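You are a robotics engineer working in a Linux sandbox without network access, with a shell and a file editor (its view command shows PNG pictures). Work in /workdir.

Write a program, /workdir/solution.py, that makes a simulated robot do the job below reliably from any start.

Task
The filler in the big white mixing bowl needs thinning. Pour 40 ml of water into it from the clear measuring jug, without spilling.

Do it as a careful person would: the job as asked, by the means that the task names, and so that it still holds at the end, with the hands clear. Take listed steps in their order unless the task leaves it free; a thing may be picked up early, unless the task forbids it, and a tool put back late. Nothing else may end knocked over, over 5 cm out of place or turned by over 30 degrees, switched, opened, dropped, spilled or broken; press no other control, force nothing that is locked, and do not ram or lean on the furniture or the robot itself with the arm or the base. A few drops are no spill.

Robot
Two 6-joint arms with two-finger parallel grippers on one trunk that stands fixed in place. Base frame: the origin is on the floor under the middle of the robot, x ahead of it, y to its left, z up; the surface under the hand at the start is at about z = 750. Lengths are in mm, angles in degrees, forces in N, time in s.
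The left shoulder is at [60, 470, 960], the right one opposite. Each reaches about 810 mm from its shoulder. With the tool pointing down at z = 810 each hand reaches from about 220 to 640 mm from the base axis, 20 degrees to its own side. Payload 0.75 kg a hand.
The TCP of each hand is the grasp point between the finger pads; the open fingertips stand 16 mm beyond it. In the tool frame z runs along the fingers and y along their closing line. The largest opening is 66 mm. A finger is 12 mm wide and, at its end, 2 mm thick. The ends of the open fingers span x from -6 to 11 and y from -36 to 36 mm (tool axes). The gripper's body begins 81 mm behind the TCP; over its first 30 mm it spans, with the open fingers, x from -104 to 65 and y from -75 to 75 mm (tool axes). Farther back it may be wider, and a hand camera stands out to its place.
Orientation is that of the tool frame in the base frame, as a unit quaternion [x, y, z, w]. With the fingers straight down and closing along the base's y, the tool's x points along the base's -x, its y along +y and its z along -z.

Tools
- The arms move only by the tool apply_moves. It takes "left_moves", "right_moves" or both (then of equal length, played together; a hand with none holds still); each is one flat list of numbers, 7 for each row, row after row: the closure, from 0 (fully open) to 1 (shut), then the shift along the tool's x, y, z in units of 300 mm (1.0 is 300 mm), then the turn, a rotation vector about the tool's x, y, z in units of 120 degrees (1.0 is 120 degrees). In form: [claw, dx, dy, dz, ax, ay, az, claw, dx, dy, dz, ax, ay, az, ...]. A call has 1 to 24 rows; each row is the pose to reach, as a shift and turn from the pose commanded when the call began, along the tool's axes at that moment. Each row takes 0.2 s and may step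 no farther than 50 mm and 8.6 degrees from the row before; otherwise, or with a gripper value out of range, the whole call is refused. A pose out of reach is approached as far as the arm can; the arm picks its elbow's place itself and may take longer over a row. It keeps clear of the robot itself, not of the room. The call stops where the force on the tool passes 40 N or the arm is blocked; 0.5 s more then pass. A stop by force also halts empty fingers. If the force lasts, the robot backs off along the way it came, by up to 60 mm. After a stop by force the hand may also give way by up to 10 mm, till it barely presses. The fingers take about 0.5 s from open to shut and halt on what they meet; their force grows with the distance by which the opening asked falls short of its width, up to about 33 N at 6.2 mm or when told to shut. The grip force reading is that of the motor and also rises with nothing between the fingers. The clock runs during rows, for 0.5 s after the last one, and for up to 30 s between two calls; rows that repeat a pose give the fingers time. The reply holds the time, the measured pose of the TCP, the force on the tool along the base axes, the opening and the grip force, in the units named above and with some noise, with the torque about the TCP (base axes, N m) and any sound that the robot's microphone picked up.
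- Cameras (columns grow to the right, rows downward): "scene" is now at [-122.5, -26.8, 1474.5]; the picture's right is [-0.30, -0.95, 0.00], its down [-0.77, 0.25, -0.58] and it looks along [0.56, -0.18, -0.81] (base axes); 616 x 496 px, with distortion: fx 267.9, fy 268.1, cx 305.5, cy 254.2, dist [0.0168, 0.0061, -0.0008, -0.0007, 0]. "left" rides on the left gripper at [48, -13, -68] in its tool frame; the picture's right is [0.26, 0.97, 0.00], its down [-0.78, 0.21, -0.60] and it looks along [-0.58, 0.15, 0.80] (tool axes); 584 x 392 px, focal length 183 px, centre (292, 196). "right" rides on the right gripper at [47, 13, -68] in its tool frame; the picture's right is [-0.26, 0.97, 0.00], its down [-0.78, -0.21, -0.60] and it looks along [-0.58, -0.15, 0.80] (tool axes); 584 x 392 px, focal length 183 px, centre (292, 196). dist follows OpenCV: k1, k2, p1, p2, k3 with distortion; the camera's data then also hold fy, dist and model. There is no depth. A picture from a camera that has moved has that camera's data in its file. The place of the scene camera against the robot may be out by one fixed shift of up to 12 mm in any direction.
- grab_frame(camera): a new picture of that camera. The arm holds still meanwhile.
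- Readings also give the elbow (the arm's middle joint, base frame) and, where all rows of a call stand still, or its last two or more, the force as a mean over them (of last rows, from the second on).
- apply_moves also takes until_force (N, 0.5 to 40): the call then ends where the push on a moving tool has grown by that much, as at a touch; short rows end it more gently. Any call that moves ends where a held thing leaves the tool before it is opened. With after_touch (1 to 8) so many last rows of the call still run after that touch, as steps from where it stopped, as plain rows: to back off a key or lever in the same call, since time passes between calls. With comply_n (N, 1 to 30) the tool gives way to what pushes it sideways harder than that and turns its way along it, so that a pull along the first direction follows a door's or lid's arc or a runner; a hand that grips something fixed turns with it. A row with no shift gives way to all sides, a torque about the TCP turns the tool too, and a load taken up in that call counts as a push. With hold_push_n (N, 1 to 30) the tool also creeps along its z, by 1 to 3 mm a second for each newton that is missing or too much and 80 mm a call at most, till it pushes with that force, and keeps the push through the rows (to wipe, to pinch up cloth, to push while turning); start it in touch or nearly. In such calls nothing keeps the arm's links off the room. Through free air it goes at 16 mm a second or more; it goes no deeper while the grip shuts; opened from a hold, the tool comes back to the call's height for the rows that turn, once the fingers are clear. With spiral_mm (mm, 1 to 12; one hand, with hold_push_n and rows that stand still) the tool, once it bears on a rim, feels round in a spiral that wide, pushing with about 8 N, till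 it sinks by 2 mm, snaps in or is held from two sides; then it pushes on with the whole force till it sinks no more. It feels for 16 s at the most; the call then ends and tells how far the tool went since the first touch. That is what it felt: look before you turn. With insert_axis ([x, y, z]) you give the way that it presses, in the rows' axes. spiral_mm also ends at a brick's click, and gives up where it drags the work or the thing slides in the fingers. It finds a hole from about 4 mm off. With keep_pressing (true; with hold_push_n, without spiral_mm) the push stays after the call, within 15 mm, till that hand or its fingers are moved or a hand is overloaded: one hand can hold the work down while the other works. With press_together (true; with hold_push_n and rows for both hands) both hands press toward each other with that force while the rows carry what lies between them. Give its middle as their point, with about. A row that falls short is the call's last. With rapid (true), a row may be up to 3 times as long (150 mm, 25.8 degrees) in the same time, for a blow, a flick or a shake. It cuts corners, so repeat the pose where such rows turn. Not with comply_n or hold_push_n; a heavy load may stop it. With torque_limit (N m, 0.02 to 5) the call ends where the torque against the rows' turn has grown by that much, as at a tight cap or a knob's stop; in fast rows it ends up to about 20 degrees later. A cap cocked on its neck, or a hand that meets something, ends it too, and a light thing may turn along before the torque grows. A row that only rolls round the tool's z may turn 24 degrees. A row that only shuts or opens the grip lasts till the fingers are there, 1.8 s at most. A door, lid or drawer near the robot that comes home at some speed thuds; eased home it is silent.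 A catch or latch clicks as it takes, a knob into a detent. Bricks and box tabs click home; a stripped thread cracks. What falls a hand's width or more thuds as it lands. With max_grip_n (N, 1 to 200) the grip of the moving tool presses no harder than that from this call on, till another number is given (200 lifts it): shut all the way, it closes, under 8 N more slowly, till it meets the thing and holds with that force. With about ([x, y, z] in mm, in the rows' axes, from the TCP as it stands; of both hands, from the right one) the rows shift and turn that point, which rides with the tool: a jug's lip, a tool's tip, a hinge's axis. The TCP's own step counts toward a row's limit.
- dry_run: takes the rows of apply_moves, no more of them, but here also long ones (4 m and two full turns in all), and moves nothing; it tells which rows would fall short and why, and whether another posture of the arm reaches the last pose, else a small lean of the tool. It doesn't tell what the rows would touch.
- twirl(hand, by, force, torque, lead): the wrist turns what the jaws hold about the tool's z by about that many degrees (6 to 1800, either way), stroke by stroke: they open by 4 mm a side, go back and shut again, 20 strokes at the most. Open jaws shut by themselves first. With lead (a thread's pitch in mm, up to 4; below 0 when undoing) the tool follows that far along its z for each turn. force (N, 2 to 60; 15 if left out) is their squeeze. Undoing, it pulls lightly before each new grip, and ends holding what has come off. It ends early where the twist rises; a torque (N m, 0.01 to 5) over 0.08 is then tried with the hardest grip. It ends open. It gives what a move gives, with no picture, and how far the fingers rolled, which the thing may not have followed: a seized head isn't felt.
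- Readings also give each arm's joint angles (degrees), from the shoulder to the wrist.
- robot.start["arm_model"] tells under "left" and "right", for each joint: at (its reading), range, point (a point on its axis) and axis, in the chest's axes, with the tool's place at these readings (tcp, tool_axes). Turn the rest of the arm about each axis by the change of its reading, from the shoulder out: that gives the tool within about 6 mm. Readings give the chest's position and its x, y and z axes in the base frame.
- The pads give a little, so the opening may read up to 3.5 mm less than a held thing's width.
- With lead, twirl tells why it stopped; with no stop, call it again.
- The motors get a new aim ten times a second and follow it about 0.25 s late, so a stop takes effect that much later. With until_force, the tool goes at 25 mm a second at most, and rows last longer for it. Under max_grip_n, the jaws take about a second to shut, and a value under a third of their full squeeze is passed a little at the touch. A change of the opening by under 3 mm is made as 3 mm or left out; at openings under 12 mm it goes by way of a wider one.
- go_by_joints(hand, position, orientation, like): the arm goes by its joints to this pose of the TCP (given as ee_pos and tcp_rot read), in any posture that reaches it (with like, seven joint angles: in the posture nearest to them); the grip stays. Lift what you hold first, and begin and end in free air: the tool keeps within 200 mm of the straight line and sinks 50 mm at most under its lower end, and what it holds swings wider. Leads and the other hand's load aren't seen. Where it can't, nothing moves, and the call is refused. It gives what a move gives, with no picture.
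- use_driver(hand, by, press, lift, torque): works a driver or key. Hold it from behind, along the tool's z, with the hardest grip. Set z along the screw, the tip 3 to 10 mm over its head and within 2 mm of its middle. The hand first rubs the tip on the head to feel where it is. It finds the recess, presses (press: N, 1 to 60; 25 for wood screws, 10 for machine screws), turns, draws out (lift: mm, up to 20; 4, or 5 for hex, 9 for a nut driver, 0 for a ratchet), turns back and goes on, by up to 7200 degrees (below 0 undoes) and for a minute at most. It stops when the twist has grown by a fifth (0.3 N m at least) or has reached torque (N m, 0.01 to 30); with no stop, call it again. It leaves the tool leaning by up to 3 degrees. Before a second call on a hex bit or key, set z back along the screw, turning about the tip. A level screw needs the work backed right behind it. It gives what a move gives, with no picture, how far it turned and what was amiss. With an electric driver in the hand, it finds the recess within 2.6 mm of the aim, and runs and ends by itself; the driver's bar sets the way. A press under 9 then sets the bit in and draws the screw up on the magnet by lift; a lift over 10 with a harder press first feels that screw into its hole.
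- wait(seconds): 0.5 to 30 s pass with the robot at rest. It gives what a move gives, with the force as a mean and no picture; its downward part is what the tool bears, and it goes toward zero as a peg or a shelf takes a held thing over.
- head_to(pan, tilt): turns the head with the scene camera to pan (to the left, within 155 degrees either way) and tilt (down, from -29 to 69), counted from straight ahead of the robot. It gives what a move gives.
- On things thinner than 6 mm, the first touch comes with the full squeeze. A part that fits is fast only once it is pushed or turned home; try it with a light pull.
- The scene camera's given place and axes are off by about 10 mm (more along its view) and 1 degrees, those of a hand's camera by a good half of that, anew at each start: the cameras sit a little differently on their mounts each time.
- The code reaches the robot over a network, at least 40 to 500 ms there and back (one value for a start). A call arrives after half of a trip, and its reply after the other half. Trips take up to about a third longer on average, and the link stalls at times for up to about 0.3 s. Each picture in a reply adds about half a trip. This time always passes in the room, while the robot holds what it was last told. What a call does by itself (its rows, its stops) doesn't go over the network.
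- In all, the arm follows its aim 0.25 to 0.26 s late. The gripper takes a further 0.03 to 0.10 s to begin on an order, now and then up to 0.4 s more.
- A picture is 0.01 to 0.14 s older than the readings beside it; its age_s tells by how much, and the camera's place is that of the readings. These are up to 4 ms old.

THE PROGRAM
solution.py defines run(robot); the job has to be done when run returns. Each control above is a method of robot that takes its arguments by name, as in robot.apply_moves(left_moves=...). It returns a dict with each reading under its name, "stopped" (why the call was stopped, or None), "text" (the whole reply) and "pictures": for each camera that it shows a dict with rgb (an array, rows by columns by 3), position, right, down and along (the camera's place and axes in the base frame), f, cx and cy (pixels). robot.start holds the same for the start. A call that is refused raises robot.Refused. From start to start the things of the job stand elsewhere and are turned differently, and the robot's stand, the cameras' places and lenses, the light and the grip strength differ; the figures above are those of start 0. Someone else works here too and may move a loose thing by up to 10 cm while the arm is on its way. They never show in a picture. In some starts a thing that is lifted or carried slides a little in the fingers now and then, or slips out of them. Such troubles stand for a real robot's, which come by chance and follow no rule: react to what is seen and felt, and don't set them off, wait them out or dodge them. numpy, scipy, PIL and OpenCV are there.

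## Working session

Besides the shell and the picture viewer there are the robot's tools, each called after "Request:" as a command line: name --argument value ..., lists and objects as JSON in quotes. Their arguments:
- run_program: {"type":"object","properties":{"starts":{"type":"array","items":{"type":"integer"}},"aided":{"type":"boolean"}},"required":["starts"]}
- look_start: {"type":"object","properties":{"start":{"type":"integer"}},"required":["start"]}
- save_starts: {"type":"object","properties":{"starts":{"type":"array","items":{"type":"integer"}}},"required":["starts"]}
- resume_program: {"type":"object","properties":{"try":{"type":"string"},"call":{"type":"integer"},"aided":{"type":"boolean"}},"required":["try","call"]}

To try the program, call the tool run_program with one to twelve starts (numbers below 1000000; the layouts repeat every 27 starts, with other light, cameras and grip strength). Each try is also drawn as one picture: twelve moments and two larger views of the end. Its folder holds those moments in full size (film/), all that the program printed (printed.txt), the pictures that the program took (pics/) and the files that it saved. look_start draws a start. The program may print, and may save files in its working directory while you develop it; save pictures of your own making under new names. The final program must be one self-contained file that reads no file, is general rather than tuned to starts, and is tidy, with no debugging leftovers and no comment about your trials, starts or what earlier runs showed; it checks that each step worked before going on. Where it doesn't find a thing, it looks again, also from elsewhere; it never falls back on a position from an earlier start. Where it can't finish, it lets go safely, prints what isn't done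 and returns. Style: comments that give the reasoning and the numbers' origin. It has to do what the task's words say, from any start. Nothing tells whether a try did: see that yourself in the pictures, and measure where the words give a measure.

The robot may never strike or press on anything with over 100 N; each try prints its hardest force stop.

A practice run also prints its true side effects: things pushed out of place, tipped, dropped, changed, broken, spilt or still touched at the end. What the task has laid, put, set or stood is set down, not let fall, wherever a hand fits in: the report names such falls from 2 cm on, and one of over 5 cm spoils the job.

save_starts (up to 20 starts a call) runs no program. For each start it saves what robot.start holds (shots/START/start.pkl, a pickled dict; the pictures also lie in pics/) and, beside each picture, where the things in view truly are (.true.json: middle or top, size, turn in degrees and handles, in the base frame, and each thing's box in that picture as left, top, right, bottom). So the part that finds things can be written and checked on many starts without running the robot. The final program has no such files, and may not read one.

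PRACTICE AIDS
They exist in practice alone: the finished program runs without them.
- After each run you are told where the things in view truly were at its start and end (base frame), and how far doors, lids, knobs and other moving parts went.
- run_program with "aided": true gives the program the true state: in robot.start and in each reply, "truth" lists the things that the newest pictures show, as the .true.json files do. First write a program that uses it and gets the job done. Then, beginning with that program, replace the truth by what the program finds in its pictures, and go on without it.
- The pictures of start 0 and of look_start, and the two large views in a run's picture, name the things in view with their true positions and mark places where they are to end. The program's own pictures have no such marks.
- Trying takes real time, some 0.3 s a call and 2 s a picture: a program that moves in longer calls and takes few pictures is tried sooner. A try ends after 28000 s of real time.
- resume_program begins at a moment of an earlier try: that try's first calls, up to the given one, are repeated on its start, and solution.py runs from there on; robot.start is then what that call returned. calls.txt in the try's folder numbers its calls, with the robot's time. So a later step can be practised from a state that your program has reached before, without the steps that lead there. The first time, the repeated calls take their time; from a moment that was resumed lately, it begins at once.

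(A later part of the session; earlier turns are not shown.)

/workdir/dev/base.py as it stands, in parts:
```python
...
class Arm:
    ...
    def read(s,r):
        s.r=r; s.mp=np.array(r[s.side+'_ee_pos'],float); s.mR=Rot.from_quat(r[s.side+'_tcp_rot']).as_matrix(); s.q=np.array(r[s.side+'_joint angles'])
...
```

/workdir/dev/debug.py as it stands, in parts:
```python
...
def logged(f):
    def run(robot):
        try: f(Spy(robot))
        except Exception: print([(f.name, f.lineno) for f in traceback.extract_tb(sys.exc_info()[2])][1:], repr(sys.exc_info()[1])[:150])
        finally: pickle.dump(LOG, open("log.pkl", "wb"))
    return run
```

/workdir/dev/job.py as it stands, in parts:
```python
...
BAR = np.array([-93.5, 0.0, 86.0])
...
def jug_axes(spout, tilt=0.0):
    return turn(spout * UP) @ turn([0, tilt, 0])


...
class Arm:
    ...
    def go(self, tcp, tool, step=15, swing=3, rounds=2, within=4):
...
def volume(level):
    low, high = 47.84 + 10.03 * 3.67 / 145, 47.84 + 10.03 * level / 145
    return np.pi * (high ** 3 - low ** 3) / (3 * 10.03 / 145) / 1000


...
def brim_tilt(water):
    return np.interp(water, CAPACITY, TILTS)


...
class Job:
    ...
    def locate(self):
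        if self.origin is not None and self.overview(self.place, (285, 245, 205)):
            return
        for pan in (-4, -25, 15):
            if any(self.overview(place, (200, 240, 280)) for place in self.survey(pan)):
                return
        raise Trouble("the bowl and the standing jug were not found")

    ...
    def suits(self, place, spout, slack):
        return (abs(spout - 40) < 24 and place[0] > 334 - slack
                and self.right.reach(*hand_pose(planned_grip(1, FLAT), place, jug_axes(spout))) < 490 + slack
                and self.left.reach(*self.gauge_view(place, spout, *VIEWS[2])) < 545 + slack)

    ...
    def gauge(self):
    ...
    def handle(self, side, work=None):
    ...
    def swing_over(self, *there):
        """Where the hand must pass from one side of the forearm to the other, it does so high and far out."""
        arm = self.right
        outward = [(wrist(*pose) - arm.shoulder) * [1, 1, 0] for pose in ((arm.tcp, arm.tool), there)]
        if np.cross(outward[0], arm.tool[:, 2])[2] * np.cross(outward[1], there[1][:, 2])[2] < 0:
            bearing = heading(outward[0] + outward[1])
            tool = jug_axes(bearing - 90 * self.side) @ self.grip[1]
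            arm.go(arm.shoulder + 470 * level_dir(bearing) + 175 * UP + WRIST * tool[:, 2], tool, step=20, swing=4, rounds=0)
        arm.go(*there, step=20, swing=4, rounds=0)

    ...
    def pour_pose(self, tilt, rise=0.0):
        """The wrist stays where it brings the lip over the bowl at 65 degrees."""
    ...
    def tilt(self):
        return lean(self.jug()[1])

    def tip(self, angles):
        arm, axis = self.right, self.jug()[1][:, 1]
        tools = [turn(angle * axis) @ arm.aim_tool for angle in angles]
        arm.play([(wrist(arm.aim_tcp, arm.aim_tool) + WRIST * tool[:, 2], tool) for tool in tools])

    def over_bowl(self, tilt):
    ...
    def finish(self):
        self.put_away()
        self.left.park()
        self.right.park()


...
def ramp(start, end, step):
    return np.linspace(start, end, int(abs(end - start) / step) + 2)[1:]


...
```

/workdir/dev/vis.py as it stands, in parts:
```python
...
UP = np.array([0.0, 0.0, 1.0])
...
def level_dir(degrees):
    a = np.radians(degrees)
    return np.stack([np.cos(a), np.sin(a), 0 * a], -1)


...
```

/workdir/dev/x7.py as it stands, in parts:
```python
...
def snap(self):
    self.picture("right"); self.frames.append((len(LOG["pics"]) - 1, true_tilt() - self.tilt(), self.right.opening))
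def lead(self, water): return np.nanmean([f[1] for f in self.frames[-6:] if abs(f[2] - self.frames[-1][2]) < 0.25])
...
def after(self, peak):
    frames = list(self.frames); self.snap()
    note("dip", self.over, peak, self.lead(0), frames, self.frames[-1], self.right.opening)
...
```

```bash
cd /workdir; for f in debug x7 x8 x9 paths an ser tip tip2 r1 r2 r3 r4 r5 mock2; do echo "#### $f"; cat dev/$f.py; done
```

```text
#### debug


import pickle, sys, traceback, time
T0 = time.time(); LIMIT = 1700
np.set_printoptions(precision=1, suppress=True, linewidth=200)
LOG = {"pics": [], "calls": [], "fits": [], "notes": []}
class Spy:
    def __init__(s, robot): s.robot = robot; s.start = robot.start; s.Refused = robot.Refused; s.last = robot.start
    def __getattr__(s, name):
        def call(**kw):
            if time.time() - T0 > LIMIT: raise RuntimeError('practice time limit')
            r = getattr(s.robot, name)(**kw)
            if name == "grab_frame":
                c = kw["camera"]; d = dict(r["pictures"][c]); d["rgb"] = cv2.imencode(".png", d["rgb"])[1]
                LOG["pics"].append((c, d, dict(s.last, truth=r.get("truth"), call=len(LOG["calls"]))))
            else:
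                s.last = {k: v for k, v in r.items() if k not in ("pictures", "truth")}
            LOG["calls"].append((name, sys._getframe(1).f_code.co_name, {k: v for k, v in r.items() if k not in ("pictures", "truth")}))
            return r
        return call
_init = Fit.__init__
def _fit(s, picture, model, *a, **k):
    _init(s, picture, model, *a, **k)
    d = dict(kind=type(model).__name__, where=sys._getframe(1).f_code.co_name, pic=len(LOG["pics"]) - 1, eye=picture.eye.copy(), cam=picture.axes.copy(), state=s.state, spread=s.spread, merit=s.merit, parts=s.parts,
             model={k: v for k, v in vars(model).items() if k != "picture"})
    LOG["fits"].append(d)
Fit.__init__ = _fit
def note(*a): LOG["notes"].append((len(LOG["calls"]), len(LOG["pics"]), a))
def logged(f):
    def run(robot):
        try: f(Spy(robot))
        except Exception: print([(f.name, f.lineno) for f in traceback.extract_tb(sys.exc_info()[2])][1:], repr(sys.exc_info()[1])[:150])
        finally: pickle.dump(LOG, open("log.pkl", "wb"))
    return run
#### x7

def true_tilt():
    j = [t for t in LOG["pics"][-1][2]["truth"] or [] if "jug" in t["name"]]
    return j[0].get("tilt", 0) if j else np.nan
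def touched(self, height):
    self.picture("right"); note("touch", height)
def snap(self):
    self.picture("right"); self.frames.append((len(LOG["pics"]) - 1, true_tilt() - self.tilt(), self.right.opening))
def lead(self, water): return np.nanmean([f[1] for f in self.frames[-6:] if abs(f[2] - self.frames[-1][2]) < 0.25])
def excess(self):
    want = AMOUNT - self.poured; want = 0.8 * want if want > 12 else want
    self.over = np.interp(want, [1, 2.7, 6.6, 24, 31, 40], [2, 2.7, 3.5, 5, 5.6, 6.5]) - 0.5 + self.dice.normal(0, 0.3)
    return self.over
def after(self, peak):
    frames = list(self.frames); self.snap()
    note("dip", self.over, peak, self.lead(0), frames, self.frames[-1], self.right.opening)
_take, _gauge, _stand = Job.take, Job.gauge, Job.plan_stand
def take(self, side, kind):
    _take(self, side, kind); note("grip", side, self.right.opening, *self.grip, self.home, kind)
def gauge(self):
    water = _gauge(self); note("level", water, self.level); NOISY and print("water", water and round(water, 1), "at", round(self.left.time)); return water
def plan_stand(self, side):
    stand = _stand(self, side); note("stand", *stand); return stand
for f in (touched, snap, lead, excess, after, take, gauge, plan_stand): setattr(Job, f.__name__, f)
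ROUNDS = 3; NOISY = True
def experiment(robot):
    job = Job(robot); job.dice = np.random.default_rng(int(robot.start["pictures"]["scene"]["rgb"].sum() % 100000))
    job.do(); job.finish()
run = logged(experiment)
#### x8

VARIANTS = {245.4: (28, 80, 14), 255.4: (28, 80, 14), 243.3: (10, 106, 14), 268.8: (10, 106, 14), 228.4: (10, 82, 14), 234.3: (10, 82, 14), 235.3: (10, 103, 30), 230.1: (18, 78, 28)}
def final_grip(self, grip, side, base, axes):
    pitch, z, depth = self.variant
    a = frame(np.array([0, side * np.cos(np.radians(pitch)), -np.sin(np.radians(pitch))]), -UP)
    grip = np.array([-94.0, 0, z]) + depth * a[:, 2], a
    self.right.go(*hand_pose(grip, base, axes, 40 + depth), step=8, swing=3, rounds=2, within=4)
    return grip
Job.final_grip = final_grip
def experiment(robot):
    job = Job(robot); arm = job.right; job.variant = VARIANTS[round(robot.start["pictures"]["scene"]["f"], 1)]
    job.locate(); axes = jug_axes(job.spout)
    side = 1 if axes[:, 1] @ (job.place + axes @ BAR - arm.shoulder) > 0 else -1
    carry = job.carry
    def first(*a, **k):
        note("grip", side, arm.opening, *job.grip, job.home); job.picture("right"); job.carry = carry; carry(*a, **k); job.picture("right")
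    job.carry = first
    job.take(side); job.picture("right"); base, axes = job.home; print(job.variant, side)
    for k in range(30):
        shift = [(60, -80, 150), (30, -40, 70), (0, 0, 150)][k % 3]
        job.carry(base + shift, axes, step=18, rounds=0); job.picture("right")
    job.stand = job.place, job.spout; job.put_away()
run = logged(experiment)
#### x9

def experiment(robot):
    job = Job(robot); job.left.park(); job.right.park()
    job.right.claw = 1 - 14 / 66
    job.right.go(np.array([400., -20, 1000]), frame(level_dir(40), -UP) @ turn([0, 10, 0]), step=30, swing=6, rounds=1)
    job.picture("scene")
    for b, e, d in ((130, 15, 230), (130, 50, 230), (85, 15, 230)):
        job.left.look_from(*job.left.viewpoint(job.right.tcp - 90 * job.right.tool[:, 2], b, e, d, 0)); job.picture("left")
    print(time.time() - T0)
run = logged(experiment)
#### paths
import sys,json,glob,types,numpy as np
sys.path.insert(0,'/workdir'); import solution as S, pickle
from scipy.spatial.transform import Rotation as R
B={}; exec(open('dev/base.py').read(),B)
class Robot:
    def __init__(s,n):
        s.start=pickle.load(open(f'shots/{n}/start.pkl','rb')); s.r={k:v for k,v in s.start.items() if k!='pictures'}; s.tr={'left':[],'right':[]}; s.tag='turn'
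    def apply_moves(s,**k):
        for side in('left','right'):
            if side+'_moves' in k:
                Q=R.from_quat(s.r[side+'_tcp_rot']); p=np.array(s.r[side+'_ee_pos'])
                rows=np.reshape(k[side+'_moves'],(-1,7)); d=np.diff(np.vstack([np.zeros(7),rows]),axis=0)
                assert len(rows)<=24 and np.linalg.norm(d[:,1:4],axis=1).max()*300<=50 and np.linalg.norm(d[:,4:],axis=1).max()*120<=8.6,(np.linalg.norm(d[:,1:4],axis=1).max()*300,np.linalg.norm(d[:,4:],axis=1).max()*120)
                if 'until_force' in k: rows=rows[:-6]
                for row in rows:
                    P=p+Q.apply(row[1:4]*300); q=Q*R.from_rotvec(row[4:]*120,degrees=True); sol=B['ik'](side,P,q.as_matrix()); s.tr[side].append((s.tag,sol[0] if sol else np.full(6,np.nan),P,q.as_matrix()))
                s.r[side+'_ee_pos']=P; s.r[side+'_tcp_rot']=q.as_quat(); s.r[side+'_gripper_width']=max(66*(1-row[0]),4); s.r['time']+=len(rows)*.2+.75
        return dict(s.r,stopped=None)
    def wait(s,seconds): return dict(s.r,stopped=None)
    def head_to(s,**k): pass
class F:
    def __init__(s,pic,model,*a,**k): s.model=model; s.state=model.expected; s.merit=99; s.pose=model.pose(s.state)
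S.NOISY=False; S.Fit=F; S.Job.spot_bowl=lambda job,*a:types.SimpleNamespace(state=job.bowl,merit=99); S.Job.picture=lambda s,c: types.SimpleNamespace(eye=np.zeros(3))
S.Job.snap=lambda s:None; S.Job.lead=lambda s,w:2.; S.Job.after=lambda s,p:None; S.Job.touched=lambda s,h:None; S.Job.excess=lambda s:5
def hover(job,place,bs):
    for b in bs: job.right.look_from(*job.right.viewpoint(np.r_[place[:2],820],b,55,290))
for n in range(27):
    T={}
    for f in glob.glob(f'shots/{n}/pics/*.true.json'):
        d=json.load(open(f)); d=d if isinstance(d,list) else d.get('things',d)
        for t in d: T[t['name']]=t
    j=T['measuring jug']; base=np.array(j['centre'])-11.5*S.level_dir(j['yaw']); base[2]=750
    r=Robot(n); job=S.Job(r); job.bowl=np.r_[T['plastic mixing bowl']['centre'][:2],831]; a=job.right
    job.room=S.Picture(r.start['pictures']['scene'],3); job.room=types.SimpleNamespace(project=lambda p:p[:,:2]*0,channels={"table":np.zeros((9,9),np.float32)})
    job.left.park(); a.park(); hover(job,base,(200,240,280) if len(sys.argv)>1 else (200,)); job.origin=job.place=base; job.spout=S.wrapped(j['yaw']+180); ax=S.jug_axes(job.spout)
    ok=job.suits(base,job.spout,45); side=1 if ax[:, 1] @ (base + ax @ S.BAR - a.shoulder) > 0 else -1
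    job.handle(side); print([a[-1] for c,p,a in S.LOG['notes'] if a[0]=='grip'][-1][0],end=' '); place,spout=job.stand; hover(job,place,(285,245,205) if len(sys.argv)>1 else (285,)); job.place,job.spout=place,spout; t1=r.r['time']
    r.tag='gauge'; w=job.gauge(); r.tag='pour'; job.handle(1,lambda:job.pour(w)); hover(job,place,(285,)); t2=r.r['time']; job.finish()
    out=''
    for sd,tag in (('right','turn'),('left','gauge'),('right','pour')):
        q=np.array([t[1] for t in r.tr[sd] if t[0]==tag]); out+=f' {tag} {q[:,2].min():.0f}<j4<{q[:,2].max():.0f} j5<{np.abs(q[:,3]).max():.0f} {q[:,4].min():.0f}<j6<{q[:,4].max():.0f} j7<{np.abs(q[:,5]).max():.0f}'
    P,Q=job.pour_pose(65); ax=Q@job.grip[1].T; lip=P-ax@job.grip[0]+ax@S.LIP
    pts=np.array([[x,y,z] for x in(-6,11) for y in(-8,8) for z in(16,0)]+[[x,y,z] for x in(-30,30) for y in(-35,35) for z in(-50,)]+[[x,y,-81] for x in(-104,0,65) for y in(-75,0,75)])
    W=np.vstack([t[2]+pts@t[3].T for t in r.tr['left'] if t[0]=='gauge'])-place; clear=np.hypot(np.hypot(W[:,0],W[:,1])-S.radius(W[:,2].clip(0,145)),(W[:,2]-145).clip(0)).min()
    print(n,side,int(ok),base[:2].round(),place[:2].round(),spout,'clr',round(clear),round(np.linalg.norm((lip-job.bowl)[:2])),out,round(t1),round(t2-t1))
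#### an
exec(open('dev/dv.py').read())
exec(open('dev/job.py').read())
np.set_printoptions(precision=1)
def getlog(run):
    L=pickle.load(open(f'runs/{run}/log.pkl','rb')); return L
def pdata(L,k):
    d=dict(L['pics'][k][1]); d['rgb']=cv2.imdecode(d['rgb'],-1); return d
def fitpic(L,f):
    pic=Picture(pdata(L,f['pic']),gap=3 if L['pics'][f['pic']][0]=='scene' else 5); pic.eye,pic.axes=f['eye'],f['cam']
    m=object.__new__(globals()[f['kind']]); vars(m).update(f['model']); m.picture=pic; return pic,m
def vol(h): return np.pi*((47.84+10.03*h/145)**3-(47.84+10.03*3.67/145)**3)/(3*10.03/145)/1000
def inhand(L):
    for k,(c,d,i) in enumerate(L['pics']):
        j=truth(i)
        if j and i['right_gripper_width']<20:
            P,R=tool(i); print(k,c[0],round(i['time']),(R.T@(np.array(j['centre'])-P)).round(),j.get('tilt'),j['yaw'],j['foot_top_z'][0],i['right_gripper_width'],end=' | ' if k%2 else '\n')
    print()
def fits(L,where=None):
    for n,f in enumerate(L['fits']):
        if where and f['where'] not in where: continue
        print(n,f['pic'],f['where'],L['pics'][f['pic']][0][0],f['kind'],(f['state']-f['model']['expected']),f['state'][6:].round(2).tolist() if f['kind']=='Jug' else '',round(f['merit']))
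def calls(L,a,b,side='right'):
    for n,(name,w,r) in list(enumerate(L['calls']))[a:b]:
        if name!='grab_frame': print(n+1,name[:5],round(r['time']),np.array(r[side+'_ee_pos']),np.array(r[side+'_joint angles'])[[0,1,3,4,5,6]].round(),np.array(r[side+'_wrist_force']).round(),r[side+'_gripper_width'],(r['stopped'] or '')[:50])
def overlay(L,ns,n=4,size=440,**k):
    show([draw(*fitpic(L,L['fits'][i]),L['fits'][i]['state'],size=size,text=str(i),flip=L['pics'][L['fits'][i]['pic']][0]!='scene',**k) for i in ns],n=n)
def raw(L,ks,n=3):
    show([cv2.putText(cv2.cvtColor(pdata(L,k)['rgb'],cv2.COLOR_RGB2BGR)[::-1,::-1].copy(),str(k),(5,20),0,.7,(0,255,255),2) for k in ks],n=n)
#### ser
exec(open('dev/an.py').read())
def series(runs):
    out=[]
    for run in runs:
        L=getlog(run); mount=[f for f in L['fits'] if f['kind']=='Fingers'][0]['state']
        for c,p,a in L['notes']:
            if a[0]!='dip': continue
            g=[b for cc,pp,b in L['notes'] if b[0]=='grip' and pp<=p][-1]
            V=[b[1] for cc,pp,b in L['notes'] if b[0]=='level' and pp<=p][-1]
            ks=[k for k in range(a[5],a[6]) if L['pics'][k][0]=='right']
            fr=[]
            for k in ks:
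                i=L['pics'][k][2]; P,R=tool(i); axes=R@g[4].T; base=P-axes@g[3]
                fr.append(dict(data=pdata(L,k),base=base,axes=axes,tcp=P,tool=R,true=truth(i)['tilt'] if truth(i) else np.nan,read=lean(axes),truth=truth(i)))
            out.append(dict(name=f'{run[-3:]}:{a[5]}',frames=fr,mount=mount,V=V,hand_place=g[3],hand_axes=g[4]))
    return out
#### tip
exec(open('dev/an.py').read())
R0,K,FL=47.84,10.03/145,3.67
def held(front,tilt):
    z=np.linspace(FL,145,150); r=R0+K*z
    c=np.clip(((z-front[...,None])/np.tan(np.radians(tilt))[...,None]+R0+K*front[...,None])/r,-1,1)
    return (r*r*(np.arccos(c)-c*np.sqrt(1-c*c))).mean(-1)*(145-FL)/1000
from scipy.interpolate import RectBivariateSpline
_t=np.arange(30,80,2.); _v=np.arange(60,400,20.); _f=np.arange(20,260,2.)
FRONT=RectBivariateSpline(_t,_v,[np.interp(_v,held(_f,np.full(len(_f),t)),_f) for t in _t])
def waterline(states,u,chord):
    t=np.tan(np.radians(states[:,7:8])); front=FRONT.ev(states[:,7],states[:,6])[:,None]
    level=front-t*(R0+K*front); rf=R0+K*FL
    edge=np.arccos(np.clip((FL-level)/(t*rf),-.99,.99))
    a=u*edge; z=(level+t*R0*np.cos(a))/(1-t*K*np.cos(a)); r=R0+K*z-INSET
    x=np.where(chord,rf*np.cos(edge),r*np.cos(a)); y=np.where(chord,u*rf*np.sin(edge),r*np.sin(a)); z=np.where(chord,FL,z)
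    c,s=np.cos(np.radians(states[:,8:9])),np.sin(np.radians(states[:,8:9]))
    return np.stack([c*x-s*y,s*x+c*y,z],-1)
INSET=0.6
class Tipped(Jug):
    def __init__(s,picture,base,axes,V,tilt,spread,looks,water,roll=0):
        Jug.__init__(s,picture,base,axes,V,spread,looks); s.expected[7]=tilt; s.expected[8]=roll; s.water=water
        lever=np.zeros((9,3)); lever[:3]=np.cross(np.eye(3),s.expected[:3]-(base+axes@BAR)).T*np.radians(1); lever[3:6]=np.eye(3)
        s.lever=lever
    def outline(s,picture,state):
        o=Jug.outline(s,picture,np.r_[state[:6],30,0,0])
        front=FRONT.ev(state[7],state[6]); t=np.tan(np.radians(state[7]))
        dry=(o.points[:,2]>front-t*(R0+K*front-o.points[:,0])+3)
        for k in ('points','runs','cues','parts','weights'): setattr(o,k,getattr(o,k)[dry])
        for part,cue,w in s.water:
            u={'wet1':np.linspace(0.3,1,25),'wet0':np.linspace(-.3,.3,21),'wet2':np.linspace(1,-1,17)}[part]
            o.add(part,np.c_[u,0*u,0*u],cue,w)
        return o
    def place(s,states,outline,points):
        wet=np.char.startswith(outline.parts,'wet')
        local=np.repeat(points[None],len(states),0)
        local[:,wet]=waterline(states,points[wet,0],outline.parts[wet]=='wet2')
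        return (local-PIVOT)@(turn(states[:,3:6])@s.axes).transpose(0,2,1)+states[:,None,:3]
VS={('017_start1'):[256,252,250],'017_start17':[237.9,210.7,180.1,138.9,118.3]}
def cases():
    out=[]
    for run,ks in (('017_start1',[(12,256),(13,256),(21,252),(22,252),(30,250),(31,250)]),('017_start17',[(12,238),(13,238),(21,211),(22,211),(30,180),(31,180),(40,139),(49,118)]),
                   ('018_start4',[(11,191),(24,157),(36,139)]),('018_start21',[(11,195)]),('018_start35',[(11,196),(25,195),(37,195)])):
        L=getlog(run); mount=[f for f in L['fits'] if f['kind']=='Fingers'][0]['state']
        for k,V in ks:
            g=[a for c,p,a in L['notes'] if a[0]=='grip' and p<=k][-1]; i=L['pics'][k][2]; P,R=tool(i)
            axes=R@g[4].T; base=P-axes@g[3]
            out.append(dict(name=f'{run[-7:]}:{k}',data=pdata(L,k),mount=mount,base=base,axes=axes,V=V,true=truth(i)['tilt'],read=lean(axes),tool=R))
    return out
LOOKS=[("side","dark",1),("side","line",.5),("handle","dark",.7),("handle","line",.7),("ticks","red",1),("figures","red",1),("base","dark",.3),("rim2","line",.3)]
WATER=[("wet0","line",1),("wet0","blue",.7),("wet1","line",1),("wet1","blue",.7),("wet2","line",.7)]
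def model(c,pic):
    m=Tipped(pic,c['base'],c['axes'],c['V'],c['read']+2,[3,3,3,.1,.1,.1,4,3,5],LOOKS,WATER)
    z=c['tool'][:,2]; m.prior[:3,:3]+=np.outer(z,z)*10**2; m.prior+=4**2*m.lever@m.lever.T
    return m
if __name__=='__main__':
    rng=np.random.default_rng(0); ims=[]
    for c in cases():
        pic=calibrated(c['data'],c['mount']); m=model(c,pic); t0=time.time(); f=Fit(pic,m,rng,tries=3)
        print(c['name'],'read %.1f true %d fit %.1f'%(c['read'],c['true'],f.state[7]),(f.state-m.expected),round(f.merit),round(time.time()-t0,1))
        ims.append(draw(pic,m,f.state,size=480,box=(150,180,180),text=c['name']))
    show(ims[::2][:12],n=4)
#### tip2
exec(open('dev/ser.py').read())
R0,K,FL=47.84,10.03/145,3.67
CUES["red"]=("red",0.05,True)
class Steady(Picture):
    def __init__(s,pictures,base,axes):
        last=pictures[-1]
        s.eye,s.axes=(last.eye-base)@axes,last.axes@axes
        s.focal,s.centre,s.dist=last.focal,last.centre,last.dist
        s.rgb=np.median([p.rgb for p in pictures],0).astype(np.uint8)
        ink=[p.channels["red"]+INK*(cv2.morphologyEx(p.channels["light"],cv2.MORPH_CLOSE,np.ones((7,7)))-p.channels["light"]) for p in pictures]
        s.channels={"red":np.median(ink,0)}
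        s.channels.update({k:last.channels[k] for k in("light","table","blue")})
        s.maps={cue:np.median([p.slope(cue) for p in pictures],0) for cue in ("line","tint")}
        s.maps["bright"]=s.maps["line"]; s.maps["blue"]=s.maps["tint"]
INK=0.5
class Held(Jug):
    def outline(s,picture,state):
        o=Jug.outline(s,picture,state)
        o.add("floor2",level_dir(np.linspace(20,100,17))*SH["rb"]+SH["floor"]*UP,"line",0.7)
        uv=picture.project(s.place(state[None],o,o.points))[0]
        keep=(o.points[:,2]<128)&~((o.parts=="handle")&(o.points[:,2]>90))&~((o.parts=="side")&(o.points[:,0]>0))&~((o.parts=="side")&(o.points[:,2]>105))
        for k in ('points','runs','cues','parts','weights'): setattr(o,k,getattr(o,k)[keep])
        return o
LOOKS=[("side","line",1.5),("handle","line",1),("ticks","red",1.5),("figures","red",1)]

_j=object.__new__(Job); _j.plan_grip(1); HA,HP=_j.hand_axes,_j.hand_place
def held_model(pic,s):
    m=Held(pic,np.zeros(3),np.eye(3),30,[1,3,5,.1,.1,.1,.1,.1,.1],LOOKS)
    lever=np.zeros((9,3)); lever[:3]=np.cross(np.eye(3),PIVOT-BAR).T*np.radians(1); lever[3:6]=np.eye(3)
    z=HA[:,2]; m.prior[:3,:3]+=np.outer(z,z)*8**2; m.prior+=lever@np.diag([6,3,5])**2@lever.T
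    return m
def nominal(f):
    axes=f['tool']@HA.T; return f['tcp']-axes@HP,axes
def prep(s,n=None):
    fr=s['frames'][:n]; pics=[calibrated(f['data'],s['mount']) for f in fr]
    return fr,pics,Steady(pics,*nominal(fr[-1]))
if __name__=='__main__':
    S=series(['019_start119','019_start110','019_start112']); ims=[]; rng=np.random.default_rng(0)
    for s in S:
        print(s['hand_place']-HP,turn_vector(s['hand_axes']@HA.T),s['mount'],{k:v for k,v in s['frames'][0]['data'].items() if k in('f','cx','cy','dist')})
        for n in (5,None):
            fr,pics,st=prep(s,n); m=held_model(st,s); t0=time.time(); f=Fit(st,m,rng,tries=6)
            print(s['name'],n,(f.state-m.expected)[:6],np.sqrt(np.diag(f.spread))[:6],round(f.merit),f.parts,round(time.time()-t0,1))
        if any(s is S[k] for k in (0,3,4)):
            g=np.hypot(*st.maps['line'].transpose(2,0,1)); ims.append(draw(st,m,f.state,size=620,box=(170,130,140),text=s['name']))
            st.rgb=np.dstack([np.clip(g*5000,0,255).astype(np.uint8)]*3); ims.append(draw(st,m,f.state,size=620,box=(170,130,140),text=s['name']))
    show(ims[::2]+ims[1::2],n=3)
#### r1
exec(open('dev/an.py').read())
def report(run,where=('overview','take','gauge')):
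    L=getlog(run); print('==',run,[(a[0],)+tuple(np.round(x,1).tolist() for x in a[1:3]) for c,p,a in L['notes'] if a[0] in('stand','level')]); out=''; last=None
    for n,f in enumerate(L['fits']):
        if f['kind']!='Jug' or f['where'] not in where: continue
        if f['where']=='overview' and len(f['model']['looks'])==6: continue
        i=L['pics'][f['pic']][2]; m=object.__new__(Jug); vars(m).update(f['model']); b,a=m.pose(f['state'])
        if f['where']!=last: out+=f"\n {f['where'][:4]} t{i['time']:.0f}"; last=f['where']
        if truth(i):
            B,A=jtruth(i); e=(b-B).round().astype(int); y=(heading(a[:,0])-heading(A[:,0])+180)%360-180
            out+=f" #{n} {e[0]},{e[1]},{e[2]} {y:.0f}° h{f['state'][6]:.1f} m{f['merit']:.0f} |"
        else: out+=f" #{n} ? m{f['merit']:.0f} |"
    print(out[1:])
if __name__=='__main__':
    for r in sys.argv[1:]: report(r)
#### r2
exec(open('dev/an.py').read())
def inhand2(L):
    out=''
    for k,(c,d,i) in enumerate(L['pics']):
        j=truth(i)
        if c=='right' and j and i['right_gripper_width']<20:
            P,R=tool(i); h=np.array(j['handles'][0]); 
            out+=f" {k}:t{i['time']:.0f} c{(R.T@(np.array(j['centre'])-P)).round().astype(int).tolist()} {j['tilt']}°".replace(' -','-').replace(', ',',')
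    return out
for r in sys.argv[1:]:
    L=getlog(r); print('==',r)
    for c,p,a in L['notes']:
        t=L['calls'][c-1][2].get('time') or L['calls'][c-2][2].get('time')
        if a[0]=='dip':
            ks=[f[0] for f in a[4]]+[a[5][0]]; cs=[]
            for k in (ks[0],ks[4],ks[-2],ks[-1]):
                i=L['pics'][k][2]; P,R=tool(i); cs.append((R.T@(np.array(truth(i)['centre'])-P)).round().astype(int).tolist())
            print(f'  dip t{t:.0f} c{c} p{ks[0]} over {a[1]:.1f} peak {a[2]:.1f} lead {a[3]:.1f}',np.round([f[1] for f in a[4]]+[a[5][1]],1),cs,a[6])
        elif a[0]=='touch':
            i=L['pics'][p-1][2]; j=truth(i); P,R=tool(i); print(f"  touch t{t:.0f} c{c} p{p-1} dz {a[1]:.0f} tilt {j['tilt']} h{j['foot_top_z'][1]-j['foot_top_z'][0]:.0f}",(R.T@(np.array(j['centre'])-P)).round(),i['right_gripper_width'])
        elif a[0]=='grip': print(f'  grip t{t:.0f} c{c}',a[1:3])
        elif a[0]=='level': print(f'  level t{t:.0f}',a[1] and round(a[1],1))
    st=[(n+1,round(r['time']),r['stopped'][:60]) for n,(name,w,r) in enumerate(L['calls']) if r.get('stopped') and 'grown' not in r['stopped'] and 'force on the tool' not in r['stopped']]
    if st: print(st)
#### r3
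exec(open('dev/an.py').read())
def true_pose(i,hint):
    j=truth(i); c=np.array(j['centre']); h=np.array(j['handles'][0]); ext=j['foot_top_z'][1]-j['foot_top_z'][0]
    def res(v):
        A=turn(v)@hint
        return np.r_[(A@[-80.5,0,7.5]-(h-c))/.5,(lean(A)-j['tilt'])/.3,(np.abs(A[2])@[173,120,145]-ext)/.6,wrapped(heading(A[:,0])-j['yaw']-180)/.5,v/30]
    sol=min((least_squares(res,hint@np.array(v0,float)) for v0 in ([10,0,0],[-10,0,0],[0,3,0])),key=lambda s:s.cost)
    A=turn(sol.x)@hint; return c-A@[-11.5,0,72.5],A,sol.cost
if __name__=='__main__':
  for r in sys.argv[1:]:
    L=getlog(r); print('==',r); last=None; out=''
    for k,(c,d,i) in enumerate(L['pics']):
        g=[(p,a) for cc,p,a in L['notes'] if a[0]=='grip' and p<=k]
        if c!='right' or not g or i['right_gripper_width']>20 or not truth(i): continue
        p,a=g[-1]; P,R=tool(i); hint=R@a[4].T; b,A,cost=true_pose(i,hint)
        v=np.r_[R.T@(b+A@BAR-P),turn_vector(hint.T@A)]
        if last is None or last[0]!=p: out+=f'\n g{a[1]}'
        if last is None or last[0]!=p or np.abs(v-last[1]).max()>3.5: out+=f" [{k} {lean(hint):.0f}° bar{v[:3].round().astype(int).tolist()} rot{v[3:].round().astype(int).tolist()} w{i['right_gripper_width']}]".replace(', ',',')
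        last=p,v
    print(out[1:])
#### r4
exec(open('dev/an.py').read())
for r in sys.argv[1:]:
    L=getlog(r); print('==',r)
    print(' '.join(f"{c[2]['right_gripper_width']}/{c[2]['right_grasp_force']:.0f}" for c in L['calls'] if 'right_gripper_width' in c[2] and c[2]['right_gripper_width']<20))
    print([c[2]['stopped'] for c in L['calls'] if c[2].get('stopped')])
#### r5
exec(open('dev/an.py').read())
for r in sys.argv[1:]:
    L=getlog(r); print('==',r); out=''; last=None
    for n,(name,w,c) in enumerate(L['calls']):
        if 'right_gripper_width' not in c: continue
        o=c['right_gripper_width']; ps=[(k,truth(i)) for k,(cam,d,i) in enumerate(L['pics']) if i['call']==n+1]
        if o<20 and (last is None or last>20): out+=f'\n {n+1}: '
        if o<20 and (o!=last or ps): out+=f"{o}@{n+1}"+''.join(f"[p{k} t{j['tilt']}]" for k,j in ps if j)+' '
        if c.get('stopped') and o<20: out+='S ' if 'asked' in c['stopped'] else 'F! '
        last=o
    print(out[1:])
#### mock2
import pickle,sys,os,glob,time,cv2,numpy as np
sys.path.insert(0,'/workdir'); import solution as S
for run in sorted(glob.glob('runs/019_*/log.pkl')):
    L=pickle.load(open(run,'rb'))
    class Robot:
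        start=pickle.load(open('shots/1/start.pkl','rb'))
        def apply_moves(s,**k): return L['pics'][1][2]
        def head_to(s,**k): pass
        def grab_frame(s,camera):
            d=dict(L['pics'][camera!='scene'][1]); d['rgb']=cv2.imdecode(d['rgb'],-1); return {'pictures':{camera:d}}
    S.Arm.glide=lambda s,*a,**k: s.note(L['pics'][1][2])
    job=S.Job(Robot()); t0=time.process_time()
    try: job.locate(); print(run[14:17],job.place.round(),round(job.spout),job.plan_stand(1),round(time.process_time()-t0,1),[round(f['merit']) for f in S.LOG['fits'][-4:]])
    except S.Trouble as e: print(run,e)
import resource; print(resource.getrusage(resource.RUSAGE_SELF).ru_maxrss//1024,'MB')
```

```bash
cd /workdir; cat dev/base.py; ls runs; nproc; free -g
```

```text
import numpy as np, cv2, pickle, time
from scipy.spatial.transform import Rotation as Rot
np.set_printoptions(precision=2, suppress=True, linewidth=160)
def unit(v):
    v=np.asarray(v,float); return v/np.linalg.norm(v)
def rot(axis,deg): return Rot.from_rotvec(unit(axis)*np.radians(deg)).as_matrix()
UP=np.array([0,0,1.])
def hd(deg): return np.array([np.cos(np.radians(deg)),np.sin(np.radians(deg)),0.])
def frame(z,x):
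    z=unit(z); x=unit(np.asarray(x,float)-z*np.dot(x,z)); return np.column_stack([x,np.cross(z,x),z])
class Stop(Exception): pass
class Arm:
    def __init__(s,robot,side):
        s.robot=robot; s.side=side; s.read(robot.start); s.p,s.R=s.mp.copy(),s.mR.copy(); s.claw=0.
    def read(s,r):
        s.r=r; s.mp=np.array(r[s.side+'_ee_pos'],float); s.mR=Rot.from_quat(r[s.side+'_tcp_rot']).as_matrix(); s.q=np.array(r[s.side+'_joint angles'])
    def rows(s,poses,**kw):
        out=[]
        for p,R,c in poses:
            out+= [c]+list(s.R.T@(p-s.p)/300)+list(np.degrees(Rot.from_matrix(s.R.T@R).as_rotvec())/120)
        r=s.robot.apply_moves(**{s.side+'_moves':[float(v) for v in out]},**kw)
        s.read(r); s.p,s.R,s.claw=poses[-1]
        if getattr(s,'verbose',0): print(len(poses),s.mp,'F',np.array(r[s.side+'_wrist_force']),'q',s.q[[0,1,3,4,5,6]],'e',s.mp-s.p)
        if r['stopped']:
            print('STOP',r['stopped'][:60]); s.p,s.R=s.mp.copy(),s.mR.copy(); raise Stop()
        return r
    def move(s,p=None,R=None,claw=None,step=30,turn=6,hold=0,**kw):
        p=s.p if p is None else np.array(p,float); R=s.R if R is None else R; claw=s.claw if claw is None else claw
        rv=Rot.from_matrix(s.R.T@R).as_rotvec()
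        n=int(max(1,np.ceil(np.linalg.norm(p-s.p)/step),np.ceil(np.degrees(np.linalg.norm(rv))/turn)))
        poses=[(s.p+(p-s.p)*k/n,s.R@Rot.from_rotvec(rv*k/n).as_matrix(),claw) for k in range(1,n+1)]
        poses+=[poses[-1]]*hold
        for i in range(0,len(poses),24): r=s.rows(poses[i:i+24],**kw)
        return r
    def err(s):
        return s.mp-s.p, np.degrees(Rot.from_matrix(s.mR@s.R.T).as_rotvec())
def ik(side,p,R):
    """both wrist solutions (j1,j2,j4,j5,j6,j7), or [] if out of reach"""
    sg=1 if side=='right' else -1
    w=p-199.8*R[:,2]-np.array([60,-470*sg,960.])
    h=np.degrees(np.arctan2(w[1],w[0])); r=np.hypot(w[0],w[1]); D=np.hypot(r,w[2]); a,b=305.9,300.
    c=(D*D-a*a-b*b)/(2*a*b)
    if c>=1: return []
    e=np.arccos(c); up=np.arctan2(r,w[2])-np.arctan2(b*np.sin(e),a+b*np.cos(e))
    j2=np.degrees(up)-11.31; j4=np.degrees(e)+11.31
    F=rot(UP,h)@rot([0,1,0],j2+j4)      # forearm frame, z along forearm
    M=F.T@R
    out=[]
    j5,j6,j7=Rot.from_matrix(M).as_euler('ZYZ',degrees=True)
    wrap=lambda x:(x+180)%360-180
    for q in ((j5,j6,j7),(wrap(j5+180),-j6,wrap(j7+180))):
        out.append(np.array([h*sg,j2,j4,q[0]*sg,q[1],q[2]*sg]))
    return out
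LIM=np.array([[-175,175],[-104,70],[2,178],[-175,175],[-105,126],[-175,175.]])
def jugR(spout_heading,tilt=0): return rot(UP,spout_heading)@rot([0,1,0],tilt)
def heading(v): return np.degrees(np.arctan2(v[1],v[0]))
CAM={'left':np.array([48,-13,-68.]),'right':np.array([47,13,-68.])}
def look_pose(side,eye,target,off=14,xdir=-UP):
    """tool pose with the camera at eye, target 'off' degrees from tool z toward -x"""
    F=frame(np.asarray(target,float)-eye,xdir); R=F@rot([0,1,0],off)
    return np.asarray(eye,float)-R@CAM[side],R
class Log:
    def __init__(s,robot): s.robot=robot; s.items=[]
    def snap(s,cam,tag,arm=None):
        r=s.robot.grab_frame(camera=cam)
        info={'truth':r.get('truth')}
        if arm is not None: info.update({k:v for k,v in arm.r.items() if k not in('pictures','truth')}); info['cmd']=(arm.p,arm.R)
        s.items.append((tag,dict(r['pictures'][cam]),info)); pickle.dump(s.items,open('log.pkl','wb'))
        j=[t for t in r.get('truth') or [] if 'jug' in t['name']]
        return j[0] if j else None
def servo(A,p,R,step=15,turn=3,n=2):
    """go to the pose by the readings; keeps the command offset"""
    off=getattr(A,'off',np.zeros(3)); Ro=getattr(A,'Ro',np.eye(3))
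    A.move(p+off,Ro@R,step=step,turn=turn,hold=2)
    for i in range(n):
        e=p-A.mp; w=Rot.from_matrix(R@A.mR.T).as_rotvec()
        if np.linalg.norm(e)<5 and np.degrees(np.linalg.norm(w))<1: break
        off=off+0.8*e; Ro=Rot.from_rotvec(0.8*w).as_matrix()@Ro
        A.move(p+off,Ro@R,step=5,turn=1,hold=2)
    A.off,A.Ro=off,Ro
class Soft:
    """wrist-centre servo"""
    def __init__(s,A): s.A=A; s.sync()
    def wr(s,p,R): return p-199.8*R[:,2]
    def sync(s):
        A=s.A; s.dW=s.wr(A.p,A.R)-s.wr(A.mp,A.mR); s.Ro=A.R@A.mR.T
    def cmd(s,W,R,step,turn,hold=0):
        A=s.A; W0=s.wr(A.p,A.R); R0=A.R; rv=Rot.from_matrix(R0.T@R).as_rotvec()
        n=int(max(1,np.ceil(np.linalg.norm(W-W0)/step),np.ceil(np.degrees(np.linalg.norm(rv))/turn)))
        poses=[]
        for k in range(1,n+1):
            Rk=R0@Rot.from_rotvec(rv*k/n).as_matrix(); poses.append((W0+(W-W0)*k/n+199.8*Rk[:,2],Rk,A.claw))
        poses+=[poses[-1]]*hold
        for i in range(0,len(poses),24): A.rows(poses[i:i+24])
    def go(s,p,R,step=15,turn=3,n=1,tol=5):
        A=s.A; W=s.wr(p,R); s.cmd(W+s.dW,s.Ro@R,step,turn,1)
        for i in range(n):
            e=W-s.wr(A.mp,A.mR); w=Rot.from_matrix(R@A.mR.T).as_rotvec()
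            if np.linalg.norm(e)<tol and np.degrees(np.linalg.norm(w))<1: break
            s.dW=s.dW+0.8*e; s.Ro=Rot.from_rotvec(0.8*w).as_matrix()@s.Ro
            s.cmd(W+s.dW,s.Ro@R,5,1,1)
003_start0
004_start0
004_start12
005_start0
006_start1
006_start11
006_start14
006_start15
006_start18
006_start2
006_start21
006_start23
006_start25
006_start26
006_start4
006_start7
007_start0
008_start0
009_start0
010_start0
011_start1
011_start2
012_start1
012_start2
013_start1
013_start2
014_start1
014_start2
015_start1
015_start13
015_start2
015_start22
015_start5
015_start8
016_start1
016_start13
016_start2
016_start8
017_start1
017_start17
017_start2
017_start5
018_start13
018_start21
018_start35
018_start4
019_start110
019_start112
019_start115
019_start116
019_start119
019_start121
019_start122
019_start123
019_start125
019_start127
019_start129
019_start134
020_start119
021_start119
022_start119
023_start119
024_start119
025_start119
026_start119
027_start216
027_start218
027_start220
027_start221
027_start223
027_start224
027_start227
027_start231
027_start232
027_start237
027_start239
027_start242
028_start119
028_start13
028_start134
028_start2
028_start216
028_start227
028_start242
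028_start4
029_start134
029_start216
029_start227
029_start242
029_start303
029_start307
029_start314
029_start4
030_start4
2
               total        used        free      shared  buff/cache   available
Mem:               3           0           3           0           0           3
Swap:              0           0           0
```

```bash
cd /workdir; python dev/paths.py 2>&1 | cut -c1-230
```

```text
18 0 1 0 [327. -62.] [347. -62.] 40 clr 30 12  turn 64<j4<112 j5<92 4<j6<95 j7<152 gauge 96<j4<112 j5<67 19<j6<91 j7<103 pour 73<j4<111 j5<128 16<j6<100 j7<156 53 90
28 1 1 0 [314. -41.] [354. -41.] 40 clr 30 12  turn 73<j4<109 j5<84 14<j6<106 j7<142 gauge 99<j4<115 j5<69 20<j6<91 j7<106 pour 74<j4<107 j5<133 17<j6<100 j7<153 52 91
18 2 -1 0 [308. -71.] [368. -71.] 40 clr 30 12  turn 65<j4<144 j5<121 45<j6<122 j7<167 gauge 91<j4<109 j5<64 21<j6<91 j7<101 pour 76<j4<112 j5<136 17<j6<100 j7<157 53 92
18 3 -1 0 [318. -48.] [358. -88.] 32 clr 30 12  turn 65<j4<144 j5<128 40<j6<128 j7<166 gauge 82<j4<107 j5<60 29<j6<91 j7<103 pour 81<j4<118 j5<133 17<j6<100 j7<157 55 91
28 4 1 0 [ 322. -170.] [ 342. -170.] 40 clr 30 12  turn 80<j4<140 j5<114 12<j6<101 j7<155 gauge 70<j4<105 j5<53 23<j6<91 j7<85 pour 88<j4<123 j5<136 17<j6<109 j7<166 51 91
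18 5 -1 0 [324. -12.] [364. -72.] 40 clr 30 12  turn 65<j4<131 j5<114 45<j6<123 j7<157 gauge 91<j4<110 j5<64 21<j6<91 j7<101 pour 73<j4<108 j5<128 16<j6<100 j7<152 54 91
18 6 1 0 [ 327. -177.] [ 347. -177.] 40 clr 30 12  turn 80<j4<131 j5<110 4<j6<106 j7<161 gauge 67<j4<105 j5<51 24<j6<91 j7<84 pour 81<j4<122 j5<133 17<j6<110 j7<165 53 91
18 7 -1 0 [343.  88.] [363. -92.] 32 clr 30 12  turn 59<j4<104 j5<80 46<j6<128 j7<148 gauge 80<j4<106 j5<59 29<j6<91 j7<102 pour 73<j4<117 j5<128 16<j6<100 j7<157 54 90
18 8 1 0 [376. -20.] [376. -20.] 40 clr 30 12  turn 61<j4<105 j5<96 4<j6<95 j7<144 gauge 99<j4<116 j5<68 23<j6<91 j7<108 pour 63<j4<99 j5<118 17<j6<100 j7<148 53 91
18 9 -1 0 [318. -60.] [ 358. -100.] 32 clr 30 12  turn 65<j4<147 j5<132 38<j6<128 j7<168 gauge 79<j4<106 j5<58 29<j6<91 j7<101 pour 81<j4<119 j5<133 17<j6<100 j7<158 54 90
18 10 1 0 [312. -73.] [352. -73.] 40 clr 30 12  turn 75<j4<112 j5<92 4<j6<103 j7<152 gauge 93<j4<111 j5<65 20<j6<91 j7<101 pour 80<j4<111 j5<133 17<j6<100 j7<157 54 91
18 11 1 0 [380.   1.] [380.   1.] 40 clr 30 12  turn 57<j4<129 j5<124 38<j6<99 j7<156 gauge 101<j4<119 j5<70 25<j6<91 j7<111 pour 57<j4<95 j5<118 17<j6<100 j7<146 50 91
18 12 -1 0 [330.   6.] [ 370. -154.] 40 clr 30 12  turn 79<j4<108 j5<86 38<j6<115 j7<155 gauge 69<j4<104 j5<54 24<j6<91 j7<88 pour 73<j4<115 j5<128 16<j6<101 j7<158 53 91
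18 13 -1 0 [362. -68.] [362. -88.] 32 clr 30 12  turn 65<j4<142 j5<127 40<j6<128 j7<164 gauge 81<j4<106 j5<59 29<j6<91 j7<103 pour 74<j4<117 j5<129 16<j6<100 j7<157 54 91
18 14 -1 0 [306. -79.] [366. -79.] 40 clr 30 12  turn 67<j4<122 j5<112 4<j6<122 j7<150 gauge 89<j4<109 j5<63 21<j6<91 j7<100 pour 78<j4<114 j5<136 17<j6<100 j7<158 61 92
18 15 1 0 [ 424. -142.] [ 404. -142.] 40 clr 30 21  turn 65<j4<108 j5<89 4<j6<106 j7<152 gauge 64<j4<103 j5<52 28<j6<91 j7<88 pour 66<j4<107 j5<116 17<j6<110 j7<156 54 92
18 16 -1 0 [ 322. -104.] [ 362. -104.] 32 clr 30 12  turn 65<j4<152 j5<132 40<j6<128 j7<172 gauge 78<j4<105 j5<58 29<j6<91 j7<100 pour 82<j4<119 j5<136 17<j6<102 j7<161 54 91
18 17 1 0 [302.   1.] [342.   1.] 40 clr 30 12  turn 49<j4<108 j5<90 4<j6<100 j7<146 gauge 102<j4<124 j5<76 20<j6<91 j7<112 pour 68<j4<103 j5<128 16<j6<100 j7<151 55 91
28 18 -1 0 [298. -80.] [ 358. -100.] 32 clr 30 12  turn 64<j4<128 j5<81 50<j6<124 j7<149 gauge 79<j4<106 j5<58 29<j6<91 j7<101 pour 81<j4<119 j5<133 17<j6<100 j7<159 53 91
18 19 1 0 [ 338. -187.] [ 338. -187.] 40 clr 30 12  turn 80<j4<125 j5<96 4<j6<107 j7<163 gauge 65<j4<105 j5<50 24<j6<91 j7<82 pour 88<j4<125 j5<136 17<j6<110 j7<167 53 91
18 20 -1 0 [341. -46.] [361. -86.] 32 clr 30 12  turn 65<j4<116 j5<85 46<j6<128 j7<150 gauge 82<j4<106 j5<60 29<j6<91 j7<103 pour 80<j4<117 j5<133 17<j6<100 j7<157 53 91
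18 21 1 0 [459.  70.] [419.  30.] 32 clr 30 12  turn 52<j4<102 j5<131 4<j6<96 j7<142 gauge 91<j4<114 j5<63 38<j6<91 j7<116 pour 52<j4<95 j5<117 17<j6<100 j7<141 52 90
18 22 1 0 [393. -92.] [393. -92.] 40 clr 30 12  turn 67<j4<107 j5<92 4<j6<102 j7<149 gauge 80<j4<106 j5<59 24<j6<91 j7<97 pour 67<j4<105 j5<118 17<j6<104 j7<153 54 91
18 23 -1 0 [ 396. -133.] [ 396. -133.] 40 clr 30 12  turn 78<j4<138 j5<110 40<j6<114 j7<163 gauge 69<j4<104 j5<54 26<j6<91 j7<90 pour 67<j4<108 j5<118 17<j6<108 j7<156 52 91
18 24 1 0 [ 374. -106.] [ 374. -106.] 40 clr 30 12  turn 73<j4<111 j5<91 4<j6<101 j7<153 gauge 81<j4<106 j5<59 23<j6<91 j7<95 pour 74<j4<111 j5<129 16<j6<104 j7<157 53 92
18 25 1 0 [ 392. -169.] [ 392. -169.] 40 clr 30 12  turn 80<j4<114 j5<91 4<j6<108 j7<155 gauge 59<j4<103 j5<50 28<j6<91 j7<84 pour 67<j4<112 j5<124 17<j6<112 j7<159 53 91
18 26 -1 0 [302.  50.] [362. -90.] 32 clr 30 12  turn 65<j4<111 j5<95 46<j6<128 j7<148 gauge 81<j4<106 j5<59 29<j6<91 j7<102 pour 73<j4<117 j5<128 16<j6<100 j7<157 55 90
```

```bash
cd /workdir; python - <<'E'
s=open('dev/job.py').read()
s=s.replace("arm.shoulder + 470 * level_dir(bearing) + 175 * UP","arm.shoulder + 450 * level_dir(bearing) + 245 * UP")
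open('dev/job.py','w').write(s)
E
cat > dev/x10.py <<'E'

def short_pour(self, water):
    arm, brim = self.right, brim_tilt(water)
    self.over_bowl(brim - 29)
    self.frames = []
    for step in range(5):
        arm.go(*self.pour_pose(brim - 27 + 2 * step, 80 - 20 * step), step=10, swing=1, rounds=0)
        self.snap()
    for short in (12, 8.5, 5, 2):
        missing = brim - short - self.lead(water) - self.tilt()
        if missing > 1:
            self.tip([*ramp(0, missing, 0.8), missing])
            self.snap()
    self.tip([*ramp(0, -6, 1.5)])
    self.after(0)
def experiment(robot):
    job = Job(robot); job.over = 0
    job.locate()
    if not job.suits(job.place, job.spout, 45):
        axes = jug_axes(job.spout)
        job.handle(1 if axes[:, 1] @ (job.place + axes @ BAR - job.right.shoulder) > 0 else -1)
        job.locate()
    water = job.gauge() or volume(job.level)
    for k in range(2):
        job.handle(1, lambda: short_pour(job, water))
        if k == 0: job.locate()
    job.finish()
run = logged(experiment)
E
cat dev/vis.py dev/job.py dev/debug.py dev/x7.py > solution.py; python dev/paths.py 2>&1 | cut -c1-130 | awk '{print $1,$2,$3,$(NF-12),$(NF-11),$(NF-10),$(NF-9),$(NF-8),$(NF-7),$(NF-6),$(NF-5)}' | head -30; cat dev/vis.py dev/job.py dev/debug.py dev/x7.py dev/x10.py > solution.py
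```

```text
18 0 1 12 turn 64<j4<112 j5<86 13<j6<95 j7<152 gauge 96<j4<112
28 1 1 12 turn 73<j4<109 j5<84 23<j6<106 j7<142 gauge 99<j4<115
18 2 -1 30 12 turn 65<j4<144 j5<121 45<j6<122 j7<167 gauge
18 3 -1 30 12 turn 65<j4<144 j5<128 40<j6<128 j7<166 gauge
28 4 1 30 12 turn 76<j4<140 j5<114 19<j6<101 j7<155 gauge
18 5 -1 30 12 turn 65<j4<131 j5<114 45<j6<123 j7<157 gauge
18 6 1 30 12 turn 76<j4<131 j5<110 11<j6<106 j7<161 gauge
18 7 -1 12 turn 59<j4<104 j5<80 46<j6<128 j7<148 gauge 80<j4<106
18 8 1 12 turn 61<j4<105 j5<96 13<j6<95 j7<144 gauge 99<j4<116
18 9 -1 30 12 turn 65<j4<147 j5<132 38<j6<128 j7<168 gauge
18 10 1 12 turn 75<j4<112 j5<90 13<j6<103 j7<152 gauge 93<j4<111
18 11 1 30 12 turn 57<j4<129 j5<124 38<j6<99 j7<156 gauge
18 12 -1 30 12 turn 79<j4<108 j5<86 38<j6<115 j7<155 gauge
18 13 -1 30 12 turn 65<j4<142 j5<127 40<j6<128 j7<164 gauge
18 14 -1 30 12 turn 67<j4<122 j5<112 12<j6<122 j7<150 gauge
18 15 1 30 21 turn 65<j4<108 j5<87 13<j6<106 j7<152 gauge
18 16 -1 clr 30 12 turn 65<j4<152 j5<132 40<j6<128 j7<172
18 17 1 30 12 turn 49<j4<108 j5<83 13<j6<100 j7<146 gauge
28 18 -1 30 12 turn 64<j4<128 j5<81 50<j6<124 j7<149 gauge
18 19 1 30 12 turn 76<j4<125 j5<96 12<j6<107 j7<163 gauge
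18 20 -1 30 12 turn 65<j4<116 j5<85 46<j6<128 j7<150 gauge
18 21 1 12 turn 52<j4<102 j5<131 11<j6<96 j7<142 gauge 91<j4<114
18 22 1 12 turn 67<j4<107 j5<92 13<j6<102 j7<149 gauge 80<j4<106
18 23 -1 30 12 turn 78<j4<138 j5<110 40<j6<114 j7<163 gauge
18 24 1 30 12 turn 73<j4<111 j5<91 13<j6<101 j7<153 gauge
18 25 1 30 12 turn 76<j4<114 j5<91 13<j6<108 j7<155 gauge
18 26 -1 30 12 turn 65<j4<111 j5<95 46<j6<128 j7<148 gauge
```

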